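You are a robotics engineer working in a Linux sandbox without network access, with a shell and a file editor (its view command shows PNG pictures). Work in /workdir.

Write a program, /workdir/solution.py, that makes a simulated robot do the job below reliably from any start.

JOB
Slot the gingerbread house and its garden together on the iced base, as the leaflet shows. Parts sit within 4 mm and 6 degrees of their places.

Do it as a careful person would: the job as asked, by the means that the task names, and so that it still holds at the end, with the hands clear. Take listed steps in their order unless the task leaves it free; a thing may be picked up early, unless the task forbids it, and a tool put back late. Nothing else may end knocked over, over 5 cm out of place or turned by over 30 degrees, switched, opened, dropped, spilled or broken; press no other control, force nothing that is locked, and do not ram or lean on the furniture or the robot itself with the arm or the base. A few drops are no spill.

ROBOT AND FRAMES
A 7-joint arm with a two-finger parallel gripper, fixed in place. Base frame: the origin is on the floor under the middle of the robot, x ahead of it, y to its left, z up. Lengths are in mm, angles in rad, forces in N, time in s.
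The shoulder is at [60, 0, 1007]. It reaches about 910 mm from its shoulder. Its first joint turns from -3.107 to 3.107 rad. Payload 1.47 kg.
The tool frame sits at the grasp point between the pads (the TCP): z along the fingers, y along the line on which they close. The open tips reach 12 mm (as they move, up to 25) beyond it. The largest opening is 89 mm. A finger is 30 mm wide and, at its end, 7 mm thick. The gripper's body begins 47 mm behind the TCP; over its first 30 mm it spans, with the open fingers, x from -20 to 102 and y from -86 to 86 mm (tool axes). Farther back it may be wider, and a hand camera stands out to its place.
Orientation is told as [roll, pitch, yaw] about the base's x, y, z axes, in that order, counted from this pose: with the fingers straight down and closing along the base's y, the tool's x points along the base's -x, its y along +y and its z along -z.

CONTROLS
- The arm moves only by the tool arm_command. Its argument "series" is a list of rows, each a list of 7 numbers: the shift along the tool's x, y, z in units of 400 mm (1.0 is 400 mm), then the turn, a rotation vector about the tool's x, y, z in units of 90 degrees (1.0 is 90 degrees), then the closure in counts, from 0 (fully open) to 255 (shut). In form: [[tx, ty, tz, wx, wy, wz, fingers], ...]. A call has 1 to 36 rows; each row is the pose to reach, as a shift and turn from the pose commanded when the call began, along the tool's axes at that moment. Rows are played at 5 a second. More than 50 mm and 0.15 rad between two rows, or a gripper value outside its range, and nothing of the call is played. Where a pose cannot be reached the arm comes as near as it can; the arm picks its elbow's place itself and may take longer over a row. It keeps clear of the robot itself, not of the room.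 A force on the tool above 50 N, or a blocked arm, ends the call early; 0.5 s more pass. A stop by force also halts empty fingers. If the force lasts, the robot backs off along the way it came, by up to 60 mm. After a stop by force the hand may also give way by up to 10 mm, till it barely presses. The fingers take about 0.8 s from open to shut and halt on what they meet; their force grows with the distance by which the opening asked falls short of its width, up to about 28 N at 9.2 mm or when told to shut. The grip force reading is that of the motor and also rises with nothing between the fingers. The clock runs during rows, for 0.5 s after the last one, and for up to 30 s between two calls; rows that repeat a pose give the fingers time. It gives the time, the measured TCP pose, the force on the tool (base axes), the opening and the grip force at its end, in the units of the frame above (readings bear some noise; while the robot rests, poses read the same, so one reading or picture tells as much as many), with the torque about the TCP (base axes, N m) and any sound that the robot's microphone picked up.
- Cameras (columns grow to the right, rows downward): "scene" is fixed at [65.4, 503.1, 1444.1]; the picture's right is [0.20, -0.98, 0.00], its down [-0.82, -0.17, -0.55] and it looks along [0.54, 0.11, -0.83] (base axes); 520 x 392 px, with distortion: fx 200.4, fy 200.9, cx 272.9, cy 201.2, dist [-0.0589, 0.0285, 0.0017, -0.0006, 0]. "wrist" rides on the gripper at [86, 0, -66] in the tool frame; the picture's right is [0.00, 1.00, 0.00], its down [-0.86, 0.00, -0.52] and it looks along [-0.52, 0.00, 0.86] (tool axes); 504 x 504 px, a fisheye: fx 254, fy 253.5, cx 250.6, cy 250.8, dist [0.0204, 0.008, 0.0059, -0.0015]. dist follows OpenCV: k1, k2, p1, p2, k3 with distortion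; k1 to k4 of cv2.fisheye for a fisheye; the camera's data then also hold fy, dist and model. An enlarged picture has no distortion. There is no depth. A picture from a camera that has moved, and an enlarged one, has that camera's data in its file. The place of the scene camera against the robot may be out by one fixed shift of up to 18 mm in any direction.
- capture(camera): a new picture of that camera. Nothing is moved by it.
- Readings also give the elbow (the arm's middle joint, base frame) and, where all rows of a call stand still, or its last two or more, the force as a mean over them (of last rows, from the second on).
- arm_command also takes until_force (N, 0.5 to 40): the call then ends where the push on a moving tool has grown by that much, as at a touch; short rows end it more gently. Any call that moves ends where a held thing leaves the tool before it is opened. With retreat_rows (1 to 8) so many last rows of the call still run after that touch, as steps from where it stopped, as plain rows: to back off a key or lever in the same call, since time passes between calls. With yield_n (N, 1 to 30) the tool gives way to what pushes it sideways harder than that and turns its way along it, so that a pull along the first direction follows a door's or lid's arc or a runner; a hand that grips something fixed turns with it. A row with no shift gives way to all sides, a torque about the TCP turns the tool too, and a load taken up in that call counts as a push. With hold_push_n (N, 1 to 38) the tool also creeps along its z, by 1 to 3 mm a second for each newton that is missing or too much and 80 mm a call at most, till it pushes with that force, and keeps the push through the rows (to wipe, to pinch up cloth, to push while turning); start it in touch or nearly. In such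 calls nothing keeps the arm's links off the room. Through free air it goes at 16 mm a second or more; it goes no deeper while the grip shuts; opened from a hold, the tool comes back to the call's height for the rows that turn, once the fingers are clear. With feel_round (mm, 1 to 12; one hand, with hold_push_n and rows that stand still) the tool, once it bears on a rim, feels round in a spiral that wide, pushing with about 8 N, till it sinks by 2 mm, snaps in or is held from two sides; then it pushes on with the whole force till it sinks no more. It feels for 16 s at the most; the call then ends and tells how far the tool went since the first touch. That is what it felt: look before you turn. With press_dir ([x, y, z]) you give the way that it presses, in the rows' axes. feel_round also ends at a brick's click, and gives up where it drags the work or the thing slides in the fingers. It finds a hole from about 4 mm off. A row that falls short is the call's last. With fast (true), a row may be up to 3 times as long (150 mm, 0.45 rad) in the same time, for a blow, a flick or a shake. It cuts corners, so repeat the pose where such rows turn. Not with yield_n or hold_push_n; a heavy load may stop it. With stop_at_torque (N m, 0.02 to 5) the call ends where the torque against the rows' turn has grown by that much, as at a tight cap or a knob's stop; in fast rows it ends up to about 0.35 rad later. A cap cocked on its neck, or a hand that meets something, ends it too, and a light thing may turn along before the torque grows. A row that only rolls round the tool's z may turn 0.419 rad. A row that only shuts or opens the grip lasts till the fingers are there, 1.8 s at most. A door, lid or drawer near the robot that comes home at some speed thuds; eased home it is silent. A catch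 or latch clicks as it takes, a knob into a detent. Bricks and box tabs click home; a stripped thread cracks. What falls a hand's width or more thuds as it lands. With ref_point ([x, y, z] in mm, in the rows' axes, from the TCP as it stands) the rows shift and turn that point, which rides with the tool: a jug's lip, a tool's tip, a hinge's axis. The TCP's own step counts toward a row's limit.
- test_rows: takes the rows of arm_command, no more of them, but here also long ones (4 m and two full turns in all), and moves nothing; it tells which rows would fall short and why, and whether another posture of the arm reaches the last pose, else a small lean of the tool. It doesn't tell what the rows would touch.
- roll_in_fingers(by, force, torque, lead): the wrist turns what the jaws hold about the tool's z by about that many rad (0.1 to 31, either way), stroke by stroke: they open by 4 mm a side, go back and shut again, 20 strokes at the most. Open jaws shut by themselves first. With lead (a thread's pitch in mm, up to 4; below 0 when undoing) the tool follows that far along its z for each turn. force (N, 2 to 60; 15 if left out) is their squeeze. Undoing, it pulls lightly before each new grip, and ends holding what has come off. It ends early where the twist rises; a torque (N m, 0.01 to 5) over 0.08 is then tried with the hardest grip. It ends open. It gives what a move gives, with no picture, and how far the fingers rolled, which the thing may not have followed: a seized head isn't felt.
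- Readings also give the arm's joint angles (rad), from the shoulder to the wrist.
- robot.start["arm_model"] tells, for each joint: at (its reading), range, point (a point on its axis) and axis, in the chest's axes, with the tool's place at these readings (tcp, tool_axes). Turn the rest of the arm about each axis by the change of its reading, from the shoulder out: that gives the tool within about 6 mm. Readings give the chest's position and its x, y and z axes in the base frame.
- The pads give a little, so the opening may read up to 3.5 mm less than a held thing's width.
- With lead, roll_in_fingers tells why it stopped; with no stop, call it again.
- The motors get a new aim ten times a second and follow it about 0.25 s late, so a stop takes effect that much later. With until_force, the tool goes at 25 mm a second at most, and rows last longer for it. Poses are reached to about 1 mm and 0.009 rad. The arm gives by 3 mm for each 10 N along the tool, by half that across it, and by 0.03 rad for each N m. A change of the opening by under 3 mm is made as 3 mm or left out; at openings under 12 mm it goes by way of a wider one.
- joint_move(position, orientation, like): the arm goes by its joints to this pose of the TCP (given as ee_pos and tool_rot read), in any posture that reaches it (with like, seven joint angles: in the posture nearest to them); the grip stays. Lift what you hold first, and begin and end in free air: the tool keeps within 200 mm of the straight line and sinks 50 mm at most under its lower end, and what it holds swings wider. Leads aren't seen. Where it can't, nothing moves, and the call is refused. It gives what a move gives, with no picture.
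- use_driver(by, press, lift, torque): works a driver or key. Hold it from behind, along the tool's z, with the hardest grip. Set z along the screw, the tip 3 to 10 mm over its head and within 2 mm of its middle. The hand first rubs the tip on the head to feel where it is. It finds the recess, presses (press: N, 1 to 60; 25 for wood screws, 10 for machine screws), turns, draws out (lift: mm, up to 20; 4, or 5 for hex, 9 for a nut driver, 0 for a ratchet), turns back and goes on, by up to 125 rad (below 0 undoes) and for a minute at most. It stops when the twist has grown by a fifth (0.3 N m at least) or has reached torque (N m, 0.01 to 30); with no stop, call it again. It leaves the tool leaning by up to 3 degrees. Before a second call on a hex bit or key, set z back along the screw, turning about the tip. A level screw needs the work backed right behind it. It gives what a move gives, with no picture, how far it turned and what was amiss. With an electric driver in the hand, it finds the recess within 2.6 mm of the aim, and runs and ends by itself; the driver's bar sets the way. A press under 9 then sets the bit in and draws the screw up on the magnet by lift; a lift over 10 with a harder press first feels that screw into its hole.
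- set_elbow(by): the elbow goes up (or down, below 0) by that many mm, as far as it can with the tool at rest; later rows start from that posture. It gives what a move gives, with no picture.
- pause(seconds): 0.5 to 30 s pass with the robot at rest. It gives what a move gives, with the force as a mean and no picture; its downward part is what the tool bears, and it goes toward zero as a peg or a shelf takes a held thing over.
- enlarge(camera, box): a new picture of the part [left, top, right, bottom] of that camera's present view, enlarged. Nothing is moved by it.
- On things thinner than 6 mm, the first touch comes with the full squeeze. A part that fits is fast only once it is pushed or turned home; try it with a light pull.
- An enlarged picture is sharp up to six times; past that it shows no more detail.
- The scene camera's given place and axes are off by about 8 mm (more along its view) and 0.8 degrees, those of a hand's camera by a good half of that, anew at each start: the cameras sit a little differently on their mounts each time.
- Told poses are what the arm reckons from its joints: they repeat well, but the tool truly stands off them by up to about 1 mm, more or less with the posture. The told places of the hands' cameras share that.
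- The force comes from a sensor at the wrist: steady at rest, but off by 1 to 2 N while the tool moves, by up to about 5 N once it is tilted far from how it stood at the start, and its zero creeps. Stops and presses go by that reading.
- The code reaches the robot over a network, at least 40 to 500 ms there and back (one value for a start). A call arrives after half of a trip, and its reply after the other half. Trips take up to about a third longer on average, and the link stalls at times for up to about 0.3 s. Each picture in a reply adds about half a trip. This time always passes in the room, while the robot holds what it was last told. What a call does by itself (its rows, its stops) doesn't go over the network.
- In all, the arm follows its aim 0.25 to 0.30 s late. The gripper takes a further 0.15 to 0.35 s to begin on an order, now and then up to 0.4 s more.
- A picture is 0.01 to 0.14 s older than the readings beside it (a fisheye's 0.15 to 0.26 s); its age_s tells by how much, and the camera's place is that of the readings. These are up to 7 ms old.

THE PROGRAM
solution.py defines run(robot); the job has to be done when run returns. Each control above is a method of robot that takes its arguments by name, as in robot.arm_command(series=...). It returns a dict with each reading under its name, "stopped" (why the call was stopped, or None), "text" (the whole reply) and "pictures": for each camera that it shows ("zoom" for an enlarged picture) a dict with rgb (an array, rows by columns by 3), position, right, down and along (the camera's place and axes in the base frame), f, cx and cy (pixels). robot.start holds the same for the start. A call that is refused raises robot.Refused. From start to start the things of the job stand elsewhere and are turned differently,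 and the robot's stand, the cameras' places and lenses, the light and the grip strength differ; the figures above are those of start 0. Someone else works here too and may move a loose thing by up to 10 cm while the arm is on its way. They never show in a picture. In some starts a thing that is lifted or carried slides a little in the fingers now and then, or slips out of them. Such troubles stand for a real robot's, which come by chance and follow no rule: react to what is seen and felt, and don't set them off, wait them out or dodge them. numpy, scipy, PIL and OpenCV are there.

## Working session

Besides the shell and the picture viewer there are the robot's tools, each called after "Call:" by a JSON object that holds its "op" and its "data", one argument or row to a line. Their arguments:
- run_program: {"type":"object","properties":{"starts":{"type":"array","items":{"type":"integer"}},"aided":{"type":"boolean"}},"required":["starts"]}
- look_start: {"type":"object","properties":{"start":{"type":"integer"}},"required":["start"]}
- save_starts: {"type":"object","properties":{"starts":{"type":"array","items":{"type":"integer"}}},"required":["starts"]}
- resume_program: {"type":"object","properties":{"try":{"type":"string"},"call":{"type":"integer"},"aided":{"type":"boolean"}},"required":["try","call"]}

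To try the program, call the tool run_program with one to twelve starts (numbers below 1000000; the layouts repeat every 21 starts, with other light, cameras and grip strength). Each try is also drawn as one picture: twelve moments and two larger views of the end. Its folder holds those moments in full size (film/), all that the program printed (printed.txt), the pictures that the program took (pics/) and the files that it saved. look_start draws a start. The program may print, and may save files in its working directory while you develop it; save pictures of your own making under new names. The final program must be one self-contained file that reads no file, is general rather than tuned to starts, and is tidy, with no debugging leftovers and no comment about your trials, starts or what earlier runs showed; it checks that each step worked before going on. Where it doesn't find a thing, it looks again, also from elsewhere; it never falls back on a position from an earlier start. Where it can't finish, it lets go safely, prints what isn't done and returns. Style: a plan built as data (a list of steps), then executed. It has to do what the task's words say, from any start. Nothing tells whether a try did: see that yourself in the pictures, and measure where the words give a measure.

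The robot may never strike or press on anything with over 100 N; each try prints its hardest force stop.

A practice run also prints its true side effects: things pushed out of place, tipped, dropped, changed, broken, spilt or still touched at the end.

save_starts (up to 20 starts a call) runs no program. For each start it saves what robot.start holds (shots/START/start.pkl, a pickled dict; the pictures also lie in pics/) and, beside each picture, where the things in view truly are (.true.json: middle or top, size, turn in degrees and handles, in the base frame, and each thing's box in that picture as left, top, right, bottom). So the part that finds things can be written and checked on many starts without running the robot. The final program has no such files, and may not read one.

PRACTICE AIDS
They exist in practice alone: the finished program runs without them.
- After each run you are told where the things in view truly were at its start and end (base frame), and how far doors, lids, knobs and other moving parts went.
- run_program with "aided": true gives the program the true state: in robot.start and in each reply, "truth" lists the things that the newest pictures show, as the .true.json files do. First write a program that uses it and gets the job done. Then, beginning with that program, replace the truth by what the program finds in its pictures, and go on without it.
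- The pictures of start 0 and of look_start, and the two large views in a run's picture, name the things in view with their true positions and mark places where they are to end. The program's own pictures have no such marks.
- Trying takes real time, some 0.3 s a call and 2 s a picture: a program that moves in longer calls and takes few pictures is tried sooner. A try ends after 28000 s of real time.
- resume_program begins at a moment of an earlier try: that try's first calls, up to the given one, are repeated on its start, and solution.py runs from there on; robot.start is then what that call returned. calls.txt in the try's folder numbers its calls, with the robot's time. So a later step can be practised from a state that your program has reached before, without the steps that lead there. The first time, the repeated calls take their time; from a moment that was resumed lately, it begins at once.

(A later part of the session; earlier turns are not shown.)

```bash
cd /workdir; cat src/50_arm.py src/60_plan.py src/65_grips.py
```

```text
# ---------------------------------------------------------------------------------------------
# The arm
# ---------------------------------------------------------------------------------------------

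FINGERS_DOWN = pose(np.diag([-1.0, 1.0, -1.0]))


class Trouble(Exception):
    """A step didn't go as planned."""


class Kinematics:
    """Forward and inverse kinematics, for many postures at once."""

    def __init__(self, start):
        model = start["arm_model"]
        chest = pose(np.array(start["chest axes"]).T, start["chest position"])
        self.zero = np.array(model["at"])
        self.low, self.high = np.array(model["range"]).T + [[0.15], [-0.15]]
        self.points = carry(chest, model["point"])
        self.axes = unit(np.array(model["axis"]) @ chest[:3, :3].T)
        self.tool = pose(Rotation.from_matrix(chest[:3, :3] @ np.array(model["tool_axes"]).T).as_matrix(),
                         carry(chest, model["tcp"]))

    def forward(self, joints):
        turns = Rotation.from_rotvec((self.axes * (joints - self.zero)[..., None]).reshape(-1, 3))
        turns = turns.as_matrix().reshape(-1, 7, 3, 3)
        R, t = np.tile(np.eye(3), (len(joints), 1, 1)), np.zeros((len(joints), 3))
        points, axes = [], []
        for k in range(7):
            points.append(R @ self.points[k] + t)
            axes.append(R @ self.axes[k])
            R = R @ turns[:, k]
            t = points[-1] - R @ self.points[k]
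        return R @ self.tool[:3, 3] + t, R @ self.tool[:3, :3], np.stack(points, 1), np.stack(axes, 1)

    def solve(self, poses, joints):
        """Postures for the poses, found from the given ones, and by how much each misses."""
        for k in range(30):
            tcp, axes_of_tool, points, axes = self.forward(joints)
            turns = Rotation.from_matrix(poses[:, :3, :3] @ axes_of_tool.transpose(0, 2, 1)).as_rotvec()
            error = np.concatenate([poses[:, :3, 3] - tcp, 200 * turns], 1)
            miss = np.linalg.norm(error, axis=1)
            loose = ((joints > self.low) & (joints < self.high)) | (k % 4 == 0)
            J = np.concatenate([np.cross(axes, tcp[:, None] - points), 200 * axes], 2)
            J *= (loose * (1, 1, 0.3, 1, 1, 1, 1))[..., None]
            damped = J.transpose(0, 2, 1) @ J + (20 + 5 * miss)[:, None, None] * np.eye(6)
            step = (J @ np.linalg.solve(damped, error[..., None]))[..., 0] * (1, 1, 0.3, 1, 1, 1, 1)
            step *= np.minimum(1, 0.6 / (np.abs(step).max(1, keepdims=True) + 1e-9))
            joints = np.clip(joints + step, self.low, self.high)
        return joints, miss

    def outward(self, point):
        return unit((point - self.points[1]) * (1, 1, 0))

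    def swivel(self, joints):
        """How far the elbow is swung away from its highest place."""
        shoulder, elbow, wrist = self.forward(joints[None])[2][0, 1::2]
        upright, arm = (unit(np.cross(wrist - shoulder, v)) for v in (Z, elbow - shoulder))
        return np.arccos(np.clip(upright @ arm, -1, 1))

    def stretch(self, poses):
        """How far the wrist has to be from the shoulder, at least, for each pose."""
        wrist = carry(inverse(self.tool), self.points[5])
        shoulder = ((self.points[1] - poses[..., :3, 3])[..., None, :] @ poses[..., :3, :3])[..., 0, :]
        return np.hypot(np.linalg.norm(shoulder[..., :2], axis=-1) - np.hypot(*wrist[:2]), shoulder[..., 2] - wrist[2])

    def strain(self, poses):
        """What it costs to reach that far: infinite where out of reach."""
        stretch = self.stretch(poses)
        return np.where(stretch < 642, 4 * ramp(stretch, 610, 645) ** 2, np.inf)

    def postures(self, poses):
        """The elbow-up posture for each pose, and how awkward it is: infinite where out of reach."""
        poses = np.reshape(poses, (-1, 4, 4))
        seeds = np.tile([0, 0.3, 0, 1.6, 0, 1.2, 0], (len(poses), 3, 1))
        seeds[..., 0] = bearing(self.outward(poses[:, :3, 3]).T)[:, None]
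        seeds[..., 6] = (-2.1, 0, 2.1)
        joints, miss = self.solve(poses.repeat(3, 0), seeds.reshape(-1, 7))
        awkward = (2 * ramp(np.abs(joints[:, 6]), 2.5, 2.9) + 3 * ramp(-joints[:, 5], -0.6, -0.2)
                   + 2 * ramp(np.abs(joints[:, 4]), 1.0, 2.0) + joints[:, 2] ** 2)
        awkward = np.where(miss < 2, awkward, np.inf).reshape(-1, 3) + self.strain(poses)[:, None]
        return joints.reshape(-1, 3, 7)[np.arange(len(poses)), awkward.argmin(1)], awkward.min(1)


def tool_turn(yaw, lean=0.0, towards=0.0):
    """The tool with its camera side to the bearing yaw and its fingers leaning towards another."""
    return turn((np.sin(towards), -np.cos(towards), 0), lean) @ turn(Z, yaw + np.pi) @ FINGERS_DOWN


def yaw_and_lean(T):
    """Splits the tool's turn into a yaw and a lean that follows it, as a rotation vector."""
    lean = unit(np.cross(-Z, T[:3, 2])) * np.arccos(np.clip(-T[2, 2], -1, 1))
    return bearing((turn(lean, -1) @ T)[:3, 0]), lean


def steps_through(poses, step, swing):
    """The poses after the first, filled in and thinned out to even steps of at most that size."""
    moves = np.array([between(A, B) for A, B in zip(poses, poses[1:])])
    sizes = np.maximum(np.linalg.norm(moves[:, :3], axis=1) / step, np.linalg.norm(moves[:, 3:], axis=1) / swing)
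    ends = np.cumsum(sizes + 1e-9)
    steps = []
    for along in np.linspace(0, ends[-1], int(np.ceil(ends[-1])) + 1)[1:]:
        k = min(np.searchsorted(ends, along), len(ends) - 1)
        steps.append(poses[k] @ twist(moves[k] * (1 - (ends[k] - along) / (sizes[k] + 1e-9))))
    return steps


class Arm:
    """Commands the robot and keeps its latest readings.

    Rows count from the pose last commanded, about which the readings scatter. That pose, the aim,
    is reckoned from the rows sent and from the mean of the readings since the last long move.
    """

    def __init__(self, robot):
        self.robot, self.kinematics, self.tool = robot, Kinematics(robot.start), Frame(np.eye(4))
        self.take(robot.start)
        self.closure = self.counts(self.opening)

    @property
    def pose(self):
        return self.tool.local

    def take(self, reply, aim=None):
        angles, position = reply["tool_rot"], reply["ee_pos"]
        self.tool.local = pose(Rotation.from_euler("xyz", angles).as_matrix(), position) @ FINGERS_DOWN
        self.joints, self.opening = np.array(reply["joint angles"]), reply["gripper_width"]
        self.stopped = reply.get("stopped")
        if aim is None or self.stopped or apart(aim, self.aim)[0] > 20 or apart(aim, self.pose)[0] > 2:
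            self.aim, self.readings = self.pose, 1
        else:
            self.readings = min(self.readings + 1, 4)
            self.aim = aim @ twist(between(aim, self.pose) / self.readings)

    @staticmethod
    def counts(opening):
        return int(np.interp(opening, [0, 22.4, 30, 47.3, 88.8], [255, 190, 170, 120, 0]))

    def send(self, poses, **options):
        """One call with a row for each pose. Tells whether nothing stopped it."""
        scale = np.r_[[400] * 3, [np.pi / 2] * 3]
        rows = [(between(self.aim, T) / scale).tolist() + [self.closure] for T in poses]
        self.take(self.robot.arm_command(series=rows, **options), poses[-1])
        return not self.stopped

    def follow(self, poses, step=36.0, swing=0.12, **options):
        """Goes through the poses and comes to rest. Tells whether it got to the last one."""
        poses = list(poses)
        while poses:
            poses = steps_through([self.aim] + poses, step, swing)
            far = [apart(self.aim, T)[1] > 2.6 or apart(self.aim, T)[0] > 395 for T in poses[:34]] + [True]
            rows, poses = poses[:far.index(True)], poses[far.index(True):]
            if not self.send(rows + rows[-1:] * (0 if poses else 2), **options):
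                return False
            if apart(self.pose, rows[-1])[0] > 8:
                return False
        return True

    def settle(self, T, away):
        """Goes to a pose close by. The arm ignores tiny steps, so it comes to it from a little way off."""
        aside = shift(*(2.5 * away)) @ T @ turn(T[:3, :3].T @ away, 1.25 * DEG)
        return self.send(steps_through([self.aim, aside], 8, 0.05) + [aside, T, T, T])

    def fingers(self, opening):
        self.closure = self.counts(opening)
        aim, readings = self.aim, self.readings
        if self.send([aim]):
            self.aim, self.readings = aim, readings

    def raise_elbow(self):
        try:
            self.take(self.robot.set_elbow(by=300))
        except self.robot.Refused:
            pass

    def jump(self, T, joints):
        """Goes to the pose by the joints. Tells whether it got there."""
        angles = Rotation.from_matrix((T @ FINGERS_DOWN)[:3, :3]).as_euler("xyz")
        try:
            self.take(self.robot.joint_move(position=T[:3, 3].tolist(), orientation=angles.tolist(),
                                            like=joints.tolist()))
        except self.robot.Refused:
            return False
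        return apart(self.pose, T)[0] < 5

    def sweep(self, start, goal, windings):
        """Poses round the robot from the start to the goal, with whole turns added to the tool's yaw."""
        centre = self.kinematics.points[1] * (1, 1, 0)
        ends = []
        for T in (start, goal):
            x, y, z = T[:3, 3] - centre
            yaw, lean = yaw_and_lean(T)
            ends.append([np.hypot(x, y), np.arctan2(y, x), z, yaw, *lean])
        ends[1][3] = ends[0][3] + wrap(ends[1][3] - ends[0][3]) + 2 * np.pi * windings
        return [spot(*(centre + (radius * np.cos(angle), radius * np.sin(angle), z))) @ turn(lean, 1) @ tool_turn(yaw)
                for radius, angle, z, yaw, *lean in np.linspace(*ends, 25)]

    def windings(self, goal, joints):
        """The whole turns to add to the tool's yaw, so that the wrist ends as in that posture."""
        tcp, axes, _, _ = self.kinematics.forward(np.linspace(self.joints, joints, 30))
        yaws = np.unwrap([yaw_and_lean(pose(R, p))[0] for R, p in zip(axes, tcp)])
        return round((yaws[-1] - yaws[0] - wrap(yaw_and_lean(goal)[0] - yaw_and_lean(self.pose)[0])) / (2 * np.pi))


# ---------------------------------------------------------------------------------------------
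# The plan
# ---------------------------------------------------------------------------------------------

# A pinch: the point between the pads, the line on which they close, the width, and what it costs.
Pinch = namedtuple("Pinch", "point axis width cost")
Step = namedtuple("Step", "kind label place entry board stock")

AS_IS = (np.eye(4),)
EITHER_WAY = (np.eye(4), turn(Z, np.pi))


class Kind:
    """What is alike in the parts of one kind."""

    def __init__(self, shape, colour, symmetries, pinches):
        self.shape, self.colour, self.symmetries, self.pinches = shape, colour, symmetries, pinches


class Part(Body):
    """A part of the kit, with the step that puts it in its place."""

    def __init__(self, step, local, parent=None):
        super().__init__(step.label, step.kind.shape, local, parent)
        self.kind, self.step = step.kind, step

    def error(self, base):
        """How far the part's middle is from its place, and by what angle it is turned from it."""
        middle = shift(*self.shape.centre)
        return min((apart(base.pose @ self.step.place @ T @ middle, self.pose @ middle) for T in self.kind.symmetries),
                   key=lambda error: error[1])


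class Hold(Frame):
    """Where a part is pinched: y across the pads, and z towards what is up at the part's goal."""

    def __init__(self, tool, part, transfer):
        up = unit((transfer.goal @ transfer.grip)[2, :3] * (1, 0, 1))
        super().__init__(pose(np.c_[np.cross(Y, up), Y, up], Z * (fingertip(transfer.width) - 10)), tool)
        self.first, self.width, self.flat = self.local, transfer.width, transfer.width < THICK + 1
        part.local, part.parent = inverse(transfer.grip @ self.local), self

    def play(self, slip):
        """How far the part may have slid since it was last seen. The pads keep a flat one parallel."""
        aside = 0.15 if self.flat else slip / 2
        return freedom((slip / 3, 0.4, slip), (aside, slip / 2, aside))

    def likeliest(self):
        return self.first @ twist(between(self.first, self.local) * ((1, 0, 1, 0, 1, 0) if self.flat else 1))


def by_faces(shape, width=THICK, pitch=5):
    """Pinches across the faces of a flat part."""
    points = np.array(list(product(np.arange(-60, 61, pitch), [0], np.arange(2, 108, 3))), float)
    return [Pinch(point, Y, width, 0) for point in points[shape.distance(points, 9) < 8]]


def round_about(heights, width, angles=range(0, 180, 15), cost=0):
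    """Pinches across the z axis of a round part."""
    return [Pinch(Z * z, turn(Z, angle * DEG)[:3, 0], width, cost) for z in heights for angle in angles]


WALLS = Kind(WALL, BROWN, EITHER_WAY, by_faces(WALL))
DOORS = Kind(DOOR, CHOCOLATE, EITHER_WAY, by_faces(DOOR))
GABLES = Kind(GABLE, BROWN, EITHER_WAY, by_faces(GABLE))
SNOWMEN = Kind(SNOWMAN, CHOCOLATE, AS_IS, round_about([38], 23, range(-30, 31, 15)) + round_about([52], 14, cost=1))
ROOFS = Kind(ROOF, BROWN, EITHER_WAY, round_about([13], 18))
CHIMNEYS = Kind(CHIMNEY, BROWN, EITHER_WAY, round_about([30], 31.6, [0]) + round_about([30], 27.6, [90]))
DARK_TREES = Kind(DARK_TREE, DARK_GREEN, EITHER_WAY, by_faces(DARK_TREE))
LIGHT_TREES = Kind(LIGHT_TREE, LIGHT_GREEN, EITHER_WAY, by_faces(LIGHT_TREE))
CANES = Kind(CANE, RED, AS_IS, by_faces(CANE, 8))
FENCES = Kind(FENCE, BROWN, EITHER_WAY, by_faces(FENCE))


def in_slot(x, y, degrees=0):
    return spot(x, y, -DEPTH, degrees * DEG)


def in_stock(x, y):
    return shift(x, y, -STOCK_DEPTH)


def on_slope(side):
    return shift(35.6 * side, 40, 79.55 - DEPTH) @ turn(Y, SLOPE * side)


# The leaflet's steps. Places are in the base's frame, the stock is where the kit holds the part,
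# and the entry is how far over its place a part first meets what takes it.
PLAN = [
    Step(WALLS, "left side wall", in_slot(-45, 40, 90), DEPTH, "rack", in_stock(66, -60)),
    Step(WALLS, "right side wall", in_slot(45, 40, 90), DEPTH, "rack", in_stock(-66, -60)),
    Step(DOORS, "door", in_slot(0, -12), DEPTH, "rack", in_stock(0, -235)),
    Step(GABLES, "back gable", in_slot(0, 80), 62, "rack", in_stock(66, 0)),
    Step(GABLES, "front gable", in_slot(0, 0), 62, "rack", in_stock(-66, 0)),
    Step(SNOWMEN, "snowman", in_slot(-112, 70), DEPTH, None, None),
    Step(ROOFS, "left roof panel", on_slope(-1), 9, "tray", shift(-64)),
    Step(ROOFS, "right roof panel", on_slope(1), 9, "tray", shift(64)),
    Step(CHIMNEYS, "chimney", shift(0, 40, 103.7 - DEPTH), 6, "tray", shift(0, -177)),
    Step(DARK_TREES, "left dark tree half", in_slot(-102, -35), DEPTH, "rack", in_stock(-34, -120)),
    Step(DARK_TREES, "right dark tree half", in_slot(102, -35), DEPTH, "rack", in_stock(-100, -120)),
    Step(LIGHT_TREES, "left light tree half", in_slot(-102, -35, 90), 66, "rack", in_stock(34, -120)),
    Step(LIGHT_TREES, "right light tree half", in_slot(102, -35, 90), 66, "rack", in_stock(100, -120)),
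    Step(CANES, "left candy cane", in_slot(-34, -58, 180), DEPTH, "tray", in_stock(-95.5, -113)),
    Step(CANES, "right candy cane", in_slot(34, -58), DEPTH, "tray", in_stock(-35.5, -113)),
    Step(FENCES, "left fence", in_slot(-78, -94), DEPTH, "rack", in_stock(66, -180)),
    Step(FENCES, "right fence", in_slot(78, -94), DEPTH, "rack", in_stock(-66, -180)),
]


# ---------------------------------------------------------------------------------------------
# Choosing a grip
# ---------------------------------------------------------------------------------------------

# A transfer: the tool's pose on the part, the part's width there, and where the part is to go.
Transfer = namedtuple("Transfer", "grip width goal cost")

STANDOFF = 45.0


def gap_for(width):
    """The opening with which the fingers pass a part of that width."""
    return int(min(89, width + 10))


def grip_costs(shape, poses, width):
    """How poorly the pads hold a shape from each of the tool's poses: infinite where they can't."""
    pads = np.array(list(product(np.arange(-13.5, 14, 3), (-0.5, 0.5), np.arange(-37, 0, 3))))
    points = pads * (1, width, 1) + Z * fingertip(width)
    touched = carry_many(poses, points)
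    gaps = shape.distance(touched)
    touch = (gaps < 1.0) * ramp(-pads[:, 2], -1, 12)
    area = 9 * np.minimum(touch[:, pads[:, 1] < 0].sum(1), touch[:, pads[:, 1] > 0].sum(1))
    share = touch / (touch.sum(1, keepdims=True) + 1e-9)
    lever = np.abs((share * touched[..., 0]).sum(1) - shape.points[:, 0].mean())
    part = carry_many(np.linalg.inv(poses), shape.points[::8])
    unfit = (hand(gap_for(width))[1].distance(part).min(1) < 1) | (gaps.min(1) < -0.8) | (area < 12)
    return (2 * np.log(900 / np.clip(area, 1, 900)) + lever / 20 + np.abs(share @ points[:, 0]) / 15
            + 1.5 * ramp(-part[..., 0].mean(1), 0, 15) + np.where(unfit, np.inf, 0))


@lru_cache(maxsize=None)
def grips_of(kind):
    """Every way to hold a part: the tool's poses in the part's frame, the widths and the costs."""
    rolls, found = np.array([turn(Y, angle * DEG) for angle in range(0, 360, 10)]), []
    for point, axis, width, cost in kind.pinches:
        bites = [(0, 12)] if width < 10 else list(product((-10, -5, 0, 5, 10), (2, 5, 8, 12, 16, 20)))
        across = unit(np.cross(axis, -Z if abs(axis[2]) < 0.9 else X))
        poses = np.concatenate([pose(np.c_[side * across, side * axis, np.cross(across, axis)], point) @ rolls
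                                @ shift(-offset, 0, bite - fingertip(width)) for side in (1, -1) for offset, bite in bites])
        costs = cost + grip_costs(kind.shape, poses, width)
        found.append([column[costs < np.inf] for column in (poses, np.full(len(poses), float(width)), costs)])
    return [np.concatenate(column) for column in zip(*found)]


def lean_of(poses):
    return np.arccos(np.clip(-poses[..., 2, 2], -1, 1))


def leaning(poses):
    """What it costs to lean the hand so."""
    return np.where(lean_of(poses) < 66 * DEG, (lean_of(poses) / (32 * DEG)) ** 2, np.inf)


def crowding(room):
    """What it costs to pass things with so little room."""
    return np.where(room < 1.5, np.inf, 3 * ramp(-room, -6, -1.5) ** 2)


def stubbing(poses, opening, bodies):
    """Infinite where a fingertip would be in one of the bodies."""
    corners = np.array(list(product((-15, 0, 15), (-1, 1), (0, -10)))) * (1, opening / 2 + 4, 1)
    tips = carry_many(poses, corners + Z * fingertip(opening))
    middle, stubbed = tips.mean((0, 1)), np.zeros(len(poses), bool)
    for body in bodies:
        if body.shape.distance(carry(inverse(body.pose), [middle]), 200)[0] < 200:
            stubbed |= body.shape.distance(carry(inverse(body.pose), tips), 1.5).min(1) < 1.5
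    return np.where(stubbed, np.inf, 0)


def choose_transfer(kinematics, part, goals, entry, scenery):
    """The best grip that takes the part from where it is to one of the goals, or None."""
    grips, widths, own_costs = grips_of(part.kind)
    others, alone = [body for body in scenery if body is not part], [Body("", part.shape, np.eye(4))]
    best = Transfer(None, None, None, np.inf)
    for goal, width in product(goals, np.unique(widths)):
        opening = gap_for(width)
        fingers = hand(opening)[1]
        ends = (part.pose, goal)
        raised = (shift(z=25) @ part.pose, goal @ shift(z=entry + 8))
        quick = [lambda g: sum(leaning(T @ g) for T in ends),
                 lambda g: sum(np.maximum(kinematics.strain(T @ g), kinematics.strain(U @ g))
                               for T, U in zip(ends, raised)),
                 lambda g: stubbing(ends[0] @ g, opening, others),
                 lambda g: stubbing(ends[1] @ g, opening, others)]
        thorough = [lambda g: crowding(3 * clearance(fingers, g, alone, 2))]
        thorough += [lambda g, T=T: crowding(clearance(fingers, T @ g, others, 6)) for T in ends]
        thorough += [lambda g, T=T: kinematics.postures(T @ g)[1] - kinematics.strain(T @ g) for T in ends]
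        thorough += [lambda g, T=T, back=back: crowding(2 * clearance(fingers, T @ g @ shift(z=-back), others, 3))
                     for T in ends for back in (STANDOFF / 2, STANDOFF)]
        costs = own_costs.copy()

        def sift(rest, checks):
            for check in checks:
                if len(rest):
                    costs[rest] += check(grips[rest])
                    rest = rest[costs[rest] < best.cost]
            return rest[np.argsort(costs[rest])]

        hopeful = sift(np.flatnonzero(widths == width), quick)[:1500]
        for batch in np.array_split(hopeful, len(hopeful) // 25 + 1):
            for k in sift(batch[costs[batch] < best.cost], thorough)[:1]:
                best = Transfer(grips[k], width, goal, costs[k])
    return best if best.cost < np.inf else None
```

```bash
cd /workdir; cat src/70_scene.py
```

```text
# ---------------------------------------------------------------------------------------------
# Looking, and getting about
# ---------------------------------------------------------------------------------------------

class Eyes:
    """Takes the pictures."""

    def __init__(self, robot, arm):
        self.robot, self.arm, self.wide = robot, arm, robot.start["pictures"]
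        self.told_mount = inverse(arm.pose) @ told_pose(self.wide["wrist"])
        self.cameras = {"wrist": Camera(self.told_mount), "scene": Camera(np.eye(4))}
        for name, camera in self.cameras.items():
            camera.gains = grey_gains(self.wide[name]["rgb"])

    def view(self, name, picture):
        carrier = Frame(self.arm.pose if name == "wrist" else told_pose(picture))
        shape = hand(round(self.arm.opening))[name == "scene"]
        return View(picture, self.cameras[name], carrier, Body("hand", shape, self.arm.pose))

    def look(self, name, points=None):
        """A view from that camera, enlarged round the points where they are in sight."""
        wide = self.view(name, self.wide[name])
        places = np.zeros((0, 2)) if points is None else wide.project(points)
        places = places[wide.shows(places, 0)]
        if len(places):
            size = int(np.clip(np.ptp(places, axis=0).max(), 84, 300))
            corner = np.clip((places.min(0) + places.max(0) - size) / 2, 0, (wide.width - size, wide.height - size))
            left, top = corner.astype(int).tolist()
            picture = self.robot.enlarge(camera=name, box=[left, top, left + size, top + size])["pictures"]["zoom"]
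        else:
            picture = self.robot.capture(camera=name)["pictures"][name]
        if name == "wrist":
            self.arm.tool.local = told_pose(picture) @ inverse(self.told_mount)
        return self.view(name, picture)


def around(body, margin):
    """The corners of a box round the body."""
    return carry(body.pose, list(product(*zip(body.shape.low - margin, body.shape.high + margin))))


class Mover:
    """Takes the hand, and what it holds, from place to place without touching anything."""

    ROOM = 16.0
    UNSEEN = (Body("loose things", TABLE, shift(z=TABLE_HEIGHT + 52)),)

    def __init__(self, arm, bodies):
        self.arm, self.kinematics, self.bodies = arm, arm.kinematics, bodies

    def room(self, poses, cap=ROOM, also=()):
        arm, poses = self.arm, np.reshape(poses, (-1, 4, 4))
        others = [body for body in self.bodies if not body.rides_on(arm.tool)] + list(also)
        moving = [(hand(round(arm.opening))[1], np.eye(4))]
        moving += [(body.shape, inverse(arm.pose) @ body.pose) for body in self.bodies if body.rides_on(arm.tool)]
        return np.min([clearance(shape, poses @ T, others, cap) for shape, T in moving], 0)

    def passable(self, poses, room):
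        steps = np.array(steps_through(poses, 12, 0.08))
        return self.kinematics.strain(steps).max() < np.inf and self.room(steps, room + 0.1).min() >= room

    def ways_out(self, T):
        """Poses in free air to which a straight move leads from the pose, with their distances."""
        room = min(6, self.room(T)[0]) - 1
        for lift, pull in product((0, 35, 70, 110, 160, 230), (0, 60, 140)):
            way = shift(*(lift * Z - pull * self.kinematics.outward(T[:3, 3]))) @ T
            if self.kinematics.strain(way) < np.inf and self.room(way, also=self.UNSEEN)[0] >= self.ROOM:
                if lift + pull == 0 or self.kinematics.stretch(T) > 640 or self.passable([T, way], room):
                    yield lift + 1.5 * pull, way

    def route(self, goal):
        arm = self.arm
        (posture,), (awkward,) = self.kinematics.postures(goal)
        if awkward == np.inf:
            raise Trouble("a pose is out of reach")
        windings, (distance, angle) = arm.windings(goal, posture), apart(arm.pose, goal)
        if distance < 130 and angle < 0.5 and not windings:
            if self.passable([arm.pose, goal], min(6, *self.room([arm.pose, goal])) - 1.5):
                return [goal]
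        pairs = product(self.ways_out(arm.pose), self.ways_out(goal))
        for (_, out), (_, back) in sorted(pairs, key=lambda pair: pair[0][0] + pair[1][0]):
            sweep = arm.sweep(out, back, windings)
            if self.passable(sweep, self.ROOM - 1):
                return sweep + [goal]
        raise Trouble("no way is free")

    def travel(self, goal):
        for _ in range(2):
            if self.kinematics.swivel(self.arm.joints) > 0.35:
                self.arm.raise_elbow()
            if self.arm.follow(self.route(goal)):
                return
            if self.arm.stopped:
                break
        raise Trouble("the arm didn't get through")

    def vantages(self, point, distances):
        """Goes to one pose after another from which the hand camera sees the point, each from a new side."""
        outward, used = bearing(self.kinematics.outward(point)), []
        leans = [(0, 0), (40, 0), (55, 0)] + [(25, towards) for towards in range(0, 360, 60)]
        turns = np.array([tool_turn(outward + yaw * DEG, lean * DEG, outward + towards * DEG)
                          for yaw in range(-140, 141, 35) for lean, towards in leans])

        def angles(A, B):
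            return np.arccos(np.clip((np.einsum("kij,ij->k", A[:, :3, :3], B[:3, :3]) - 1) / 2, -1, 1))

        for distance in distances:
            poses = shift(*point) @ turns @ shift(-45, 0, 66 - distance)
            costs = self.kinematics.postures(poses)[1] + 0.5 * leaning(poses) + 0.3 * angles(poses, self.arm.pose)
            for T in used:
                costs += 2 * ramp(-angles(poses, T), -1.6, 0) + 3 * ramp(poses[:, :3, 2] @ T[:3, 2], 0.8, 1)
            costs[self.room(poses, 30) < 30] = np.inf
            for k in np.argsort(costs)[:min(6, np.isfinite(costs).sum())]:
                try:
                    self.travel(poses[k])
                except Trouble:
                    continue
                used.append(poses[k])
                yield
                break

    def overview(self, heading, lean):
        """Goes high up, to look over the table in that direction."""
        shoulder = self.kinematics.points[1] * (1, 1, 0)
        T = shift(*shoulder) @ turn(Z, heading) @ shift(330 + 160 * lean, 0, TABLE_HEIGHT + 370) @ tool_turn(0, lean)
        if self.arm.pose[2, 3] < TABLE_HEIGHT + 340:
            with suppress(Trouble):
                return self.travel(T)
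        if not self.arm.jump(T, self.kinematics.postures(T)[0][0]):
            self.travel(T)


# ---------------------------------------------------------------------------------------------
# Keeping track of where things are
# ---------------------------------------------------------------------------------------------

BOARDS = {"base": (BASE, BASE_MARKS), "rack": (RACK, RACK_MARKS), "tray": (TRAY, TRAY_MARKS)}
ON_TABLE = freedom((5, 5, 1.5), (0.15, 0.15, 1.5))


class Scene:
    """Finds the things on the table and measures them."""

    def __init__(self, eyes, mover):
        self.eyes, self.mover, self.bodies = eyes, mover, mover.bodies
        self.table = Body("table", TABLE, shift(z=TABLE_HEIGHT))
        self.boards = {name: Body(name, shape, np.eye(4)) for name, (shape, _) in BOARDS.items()}
        self.base, self.leaflet = self.boards["base"], Body("leaflet", LEAFLET, np.eye(4))
        self.parts = [Part(step, step.stock, self.boards[step.board]) if step.board else Part(step, np.eye(4))
                      for step in PLAN]
        self.bodies.append(self.table)

    def load(self, board):
        return [board] + [part for part in self.parts if part.parent is board]

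    def know(self, *bodies):
        self.bodies += [body for body in bodies if body not in self.bodies]

    def forget(self, body):
        self.bodies[:] = [other for other in self.bodies if other is not body]

    def fit(self, views, bodies, free, reach, priors=None):
        """A fit in which boards lie level on the table, and the fixed camera may be a little off."""
        level = {board: spot(*board.position[:2], self.table.position[2] + BOARD, bearing(board.pose[:, 0]))
                 for board in self.boards.values() if board in free}
        fixed = self.eyes.cameras["scene"]
        if any(view.camera is fixed for view in views):
            free = {fixed: freedom(1.5, 0.02)} | free
        return Fit(views, bodies, free, self.bodies, reach, level | (priors or {}))

    def look_over(self, turns, lean=25):
        """Wide views of the table from high up, round the direction of the base."""
        heading, views = bearing(self.mover.kinematics.outward(self.base.position)), []
        for angle in turns:
            with suppress(Trouble):
                self.mover.overview(heading + angle * DEG, lean * DEG)
            views.append(self.eyes.look("wrist"))
        return views

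    def survey(self):
        """Finds the boards and the leaflet, and calibrates both cameras on them."""
        eyes, height = self.eyes, self.table.position[2]
        first = [eyes.view(name, picture) for name, picture in eyes.wide.items()]
        self.base.local = max((vote([view], BASE_MARKS, height) for view in first), key=lambda found: found[0])[1]
        views = self.look_over((0,), 50) + self.look_over((40, 0, -40))
        self.guess_boards(views)
        self.leaflet.local = vote(views, LEAFLET_MARKS, height, 100, 6)[1]
        if clearance(LEAFLET, self.leaflet.pose, self.boards.values(), 5)[0] > -5:
            self.know(self.leaflet)
        for board in self.boards.values():
            self.find_board(board, self.calibrate if board is self.base else self.measure_board)
        self.calibrate_fixed_camera()
        return views

    def guess_boards(self, views):
        for name, board in self.boards.items():
            board.local = vote(views, BOARDS[name][1], self.table.position[2])[1] @ shift(z=BOARD)
            self.know(*self.load(board))

    def find_board(self, board, measure):
        """Measures a board where it should be; if it isn't there, looks for it, farther round each time."""
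        for turns in ((0, 40, -40), (80, 20, -20, -80), (120, 60, -60, -120)):
            if measure(board):
                return
            views = self.look_over(turns)
            board.local = vote(views, BOARDS[board.name][1], self.table.position[2])[1] @ shift(z=BOARD)
        if not measure(board):
            raise Trouble(f"the {board.name} isn't to be seen")

    def calibrate(self, base):
        """Measures the base from several sides, and with it the hand camera's mount and colour cast."""
        camera, views, fit = self.eyes.cameras["wrist"], [], None
        for _ in self.mover.vantages(base.position, (320, 220, 220, 220)):
            views.append(self.eyes.look("wrist", around(base, 10)))
            if len(views) == 1:
                self.balance(views[0])
                if self.fit(views, [base], {base: freedom(10, (0.5, 0.5, 3))}, 14).support(base)[1] < 0.5:
                    return False
        if len(views) > 2:
            fit = self.fit(views, [base], {base: freedom(10, (0.05, 0.05, 3)), camera: freedom(5, 0.6)}, 10,
                           {camera: self.eyes.told_mount})
            self.table.local = shift(z=base.position[2] - BOARD)
        return fit is not None and fit.support(base)[1] > 0.6

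    def balance(self, view):
        """Sets a camera's gains so that the icing on the base is white."""
        cells = np.array(list(product(range(-120, 121, 4), range(-100, 101, 4), [0])))
        places = view.project(carry(self.base.pose, cells))
        columns, rows = places[view.shows(places)].astype(int).T
        if len(rows) > 200:
            view.camera.gains = grey_gains(view.picture["rgb"][rows, columns])
            view.balance()

    def calibrate_fixed_camera(self):
        camera = self.eyes.cameras["scene"]
        views = [self.eyes.look("scene", around(board, 25)) for board in self.boards.values()]
        self.balance(views[0])
        for view in views:
            view.balance()
        seen, guessed = vote(views[:1], BASE_MARKS, self.table.position[2])
        offset = self.base.position - guessed[:3, 3] - BOARD * Z
        if seen > 0.5 and np.linalg.norm(offset) < 50:
            camera.local = shift(*(offset @ views[0].pose[:3, :3]))
        bodies = [body for board in self.boards.values() for body in self.load(board)]
        self.fit(views, bodies, {camera: freedom(15, 1)}, 14, {camera: np.eye(4)})

    def measure_board(self, board):
        """Measures a board and what stands on it from above. Tells whether it is there."""
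        for _ in self.mover.vantages(carry(board.pose, board.shape.centre), (320, 260)):
            view = self.eyes.look("wrist", around(board, 20))
            fit = self.fit([view], self.load(board), {board: freedom((10, 10, 1.5), (0.15, 0.15, 3))}, 16)
            if np.divide(*np.sum([(found, found / (share + 1e-9)) for found, share in
                                  map(fit.support, self.load(board))], 0) + (0, 1)) > 0.5:
                return True
        return False

    def measure(self, part, play=freedom((2, 2, 0.7), (1.5, 1.5, 4)), reach=6.0, cameras=("wrist",)):
        """Measures a part where it should be, with its board. Tells whether it is there."""
        board = part.parent
        free = {part: play} | ({board: ON_TABLE} if board else {})
        before = {frame: frame.local for frame in free}
        views = [self.eyes.look(name, around(part, 30)) for name in cameras]
        if self.fit(views, self.load(board) if board else [part], free, reach).finds(part):
            return True
        for frame in free:
            frame.local = before[frame]
        return False

    def measure_held(self, part, slip, reach, cameras):
        """Measures how the part lies in the fingers and how the base lies under it. Tells whether the base is there."""
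        goal, hold = Body("", part.shape, self.base.pose @ part.step.place), part.parent
        near = [body for body in self.load(self.base)[1:] if np.linalg.norm(body.position - goal.position) < 110]
        points = {"wrist": np.r_[around(part, 8), around(goal, 20)], "scene": around(goal, 70)}
        views = [self.eyes.look(name, points[name]) for name in cameras]
        free = {self.base: ON_TABLE, hold: hold.play(slip)} | {body: freedom(0.5, 0.3) for body in near}
        fit = self.fit(views, [self.base, part] + near, free, reach, {hold: hold.likeliest()})
        return any(fit.finds(body) for body in [self.base] + near)

    def examine(self, parts, count=2):
        """Measures parts that belong together from several sides. Gives those that aren't where they should be."""
        points, board = np.concatenate([around(part, 25) for part in parts]), parts[0].parent
        distance = max(200, 0.95 * np.ptp(points, axis=0).max())
        views = [self.eyes.look("wrist", points) for _ in self.mover.vantages(points.mean(0), [distance] * count)]
        free = {part: freedom(2, 4) for part in parts} | ({board: ON_TABLE} if board else {})
        before = {frame: frame.local for frame in free}
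        fit = self.fit(views, self.load(board) if board else parts, free, 6)
        missing = [part for part in parts if not fit.finds(part)]
        for frame in missing + ([board] if board and not fit.finds(board) else []):
            frame.local = before[frame]
        for part in parts:
            if part.kind is SNOWMEN and part not in missing:
                self.find_nose(part, views)
        return missing

    def find(self, part, views=()):
        """Finds a part that is on no board, going by what stands out in wide views."""
        self.forget(part)
        tried = []
        for turns in ((0, 40, -40), (20, -20, -65, 65), (0, 45, 90, -45, -90)):
            for point in self.hunches(part, views or self.look_over(turns))[:4]:
                if sum(np.linalg.norm(point - other) < 30 for other in tried) < 2:
                    tried.append(point)
                    if self.identify(part, point):
                        return self.know(part)
            views = ()
        raise Trouble(f"the {part.name} isn't to be seen")

    def hunches(self, part, views):
        """Points within reach where the views show something unknown, the likeliest first."""
        known = [body for body in self.bodies if body is not self.table]
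        cells = plane(self.table.position[2] + 28)
        busy, seen = sum(corners_and_curves(view, view.cover(known + [view.hand], 4) | view.cover(
            [body for body in known if body is self.leaflet], 20), cells[0, 0, 2]) for view in views)
        reach = np.linalg.norm((cells - self.mover.kinematics.points[1])[..., :2], axis=-1)
        score = busy / (seen + 1) * (reach > 250) * (reach < 950)
        for body in known:
            if body.parent is None:
                margin = 28 if body is self.leaflet else 8
                score *= body.shape.distance(carry(inverse(body.pose), cells - 18 * Z), 30) > margin
        peaks = (score == maximum_filter(score, 19)) & (score > 0.03)
        return cells[peaks][np.argsort(-score[peaks])]

    def identify(self, part, point):
        """Looks closely whether the part is near the point, and measures how it lies."""
        shape, views, table = part.shape, [], self.table.position[2]
        box = point + 2 * shape.radius * np.array(list(product((-1, 1), (-1, 1), (-0.5, 0.5))))
        for _ in self.mover.vantages(point, (220, 220)):
            views.append(self.eyes.look("wrist", box))
        if not views:
            return False
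        rests = [np.eye(4)] + [turn(Z, yaw * DEG) @ turn(X, 98 * DEG) for yaw in range(0, 360, 10)]
        best = (0, None)
        for T in likely_poses(views, shape, rests, point, table, [0], 8):
            part.put(T)
            share = Fit(views, [part], {part: freedom(6, (8, 8, 1))}, self.bodies + [part], 3).support(part)[1]
            best = max(best, (share, part.pose), key=lambda result: result[0])
        if best[0] > 0.6:
            part.put(best[1])
            self.find_nose(part, views)
        return best[0] > 0.6

    def find_nose(self, snowman, views):
        """Turns the snowman about his axis to where the views show his nose. Tells whether they do."""
        angles, nose = np.arange(0, 360, 1.5) * DEG, np.array([(0, -y, 38) for y in (12.2, 13.2, 14.2)])
        points = carry_many(snowman.pose @ np.array([turn(Z, angle) for angle in angles]), nose)
        score = np.zeros(len(angles))
        for view in views:
            depth, _ = view.trace(points[:, 1], [Body("", Shape(*SNOWMAN.solids[:-1]), snowman.pose)])
            clear = depth > np.linalg.norm(points[:, 1] - view.pose[:3, 3], axis=1)
            score += clear * likeness(ORANGE, view.sample(view.project(points))).mean(1)
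        score = gaussian_filter1d(score, 2.5, mode="wrap")
        if score.max() > 0.25:
            snowman.local = snowman.local @ turn(Z, angles[score.argmax()])
        return score.max() > 0.25
```

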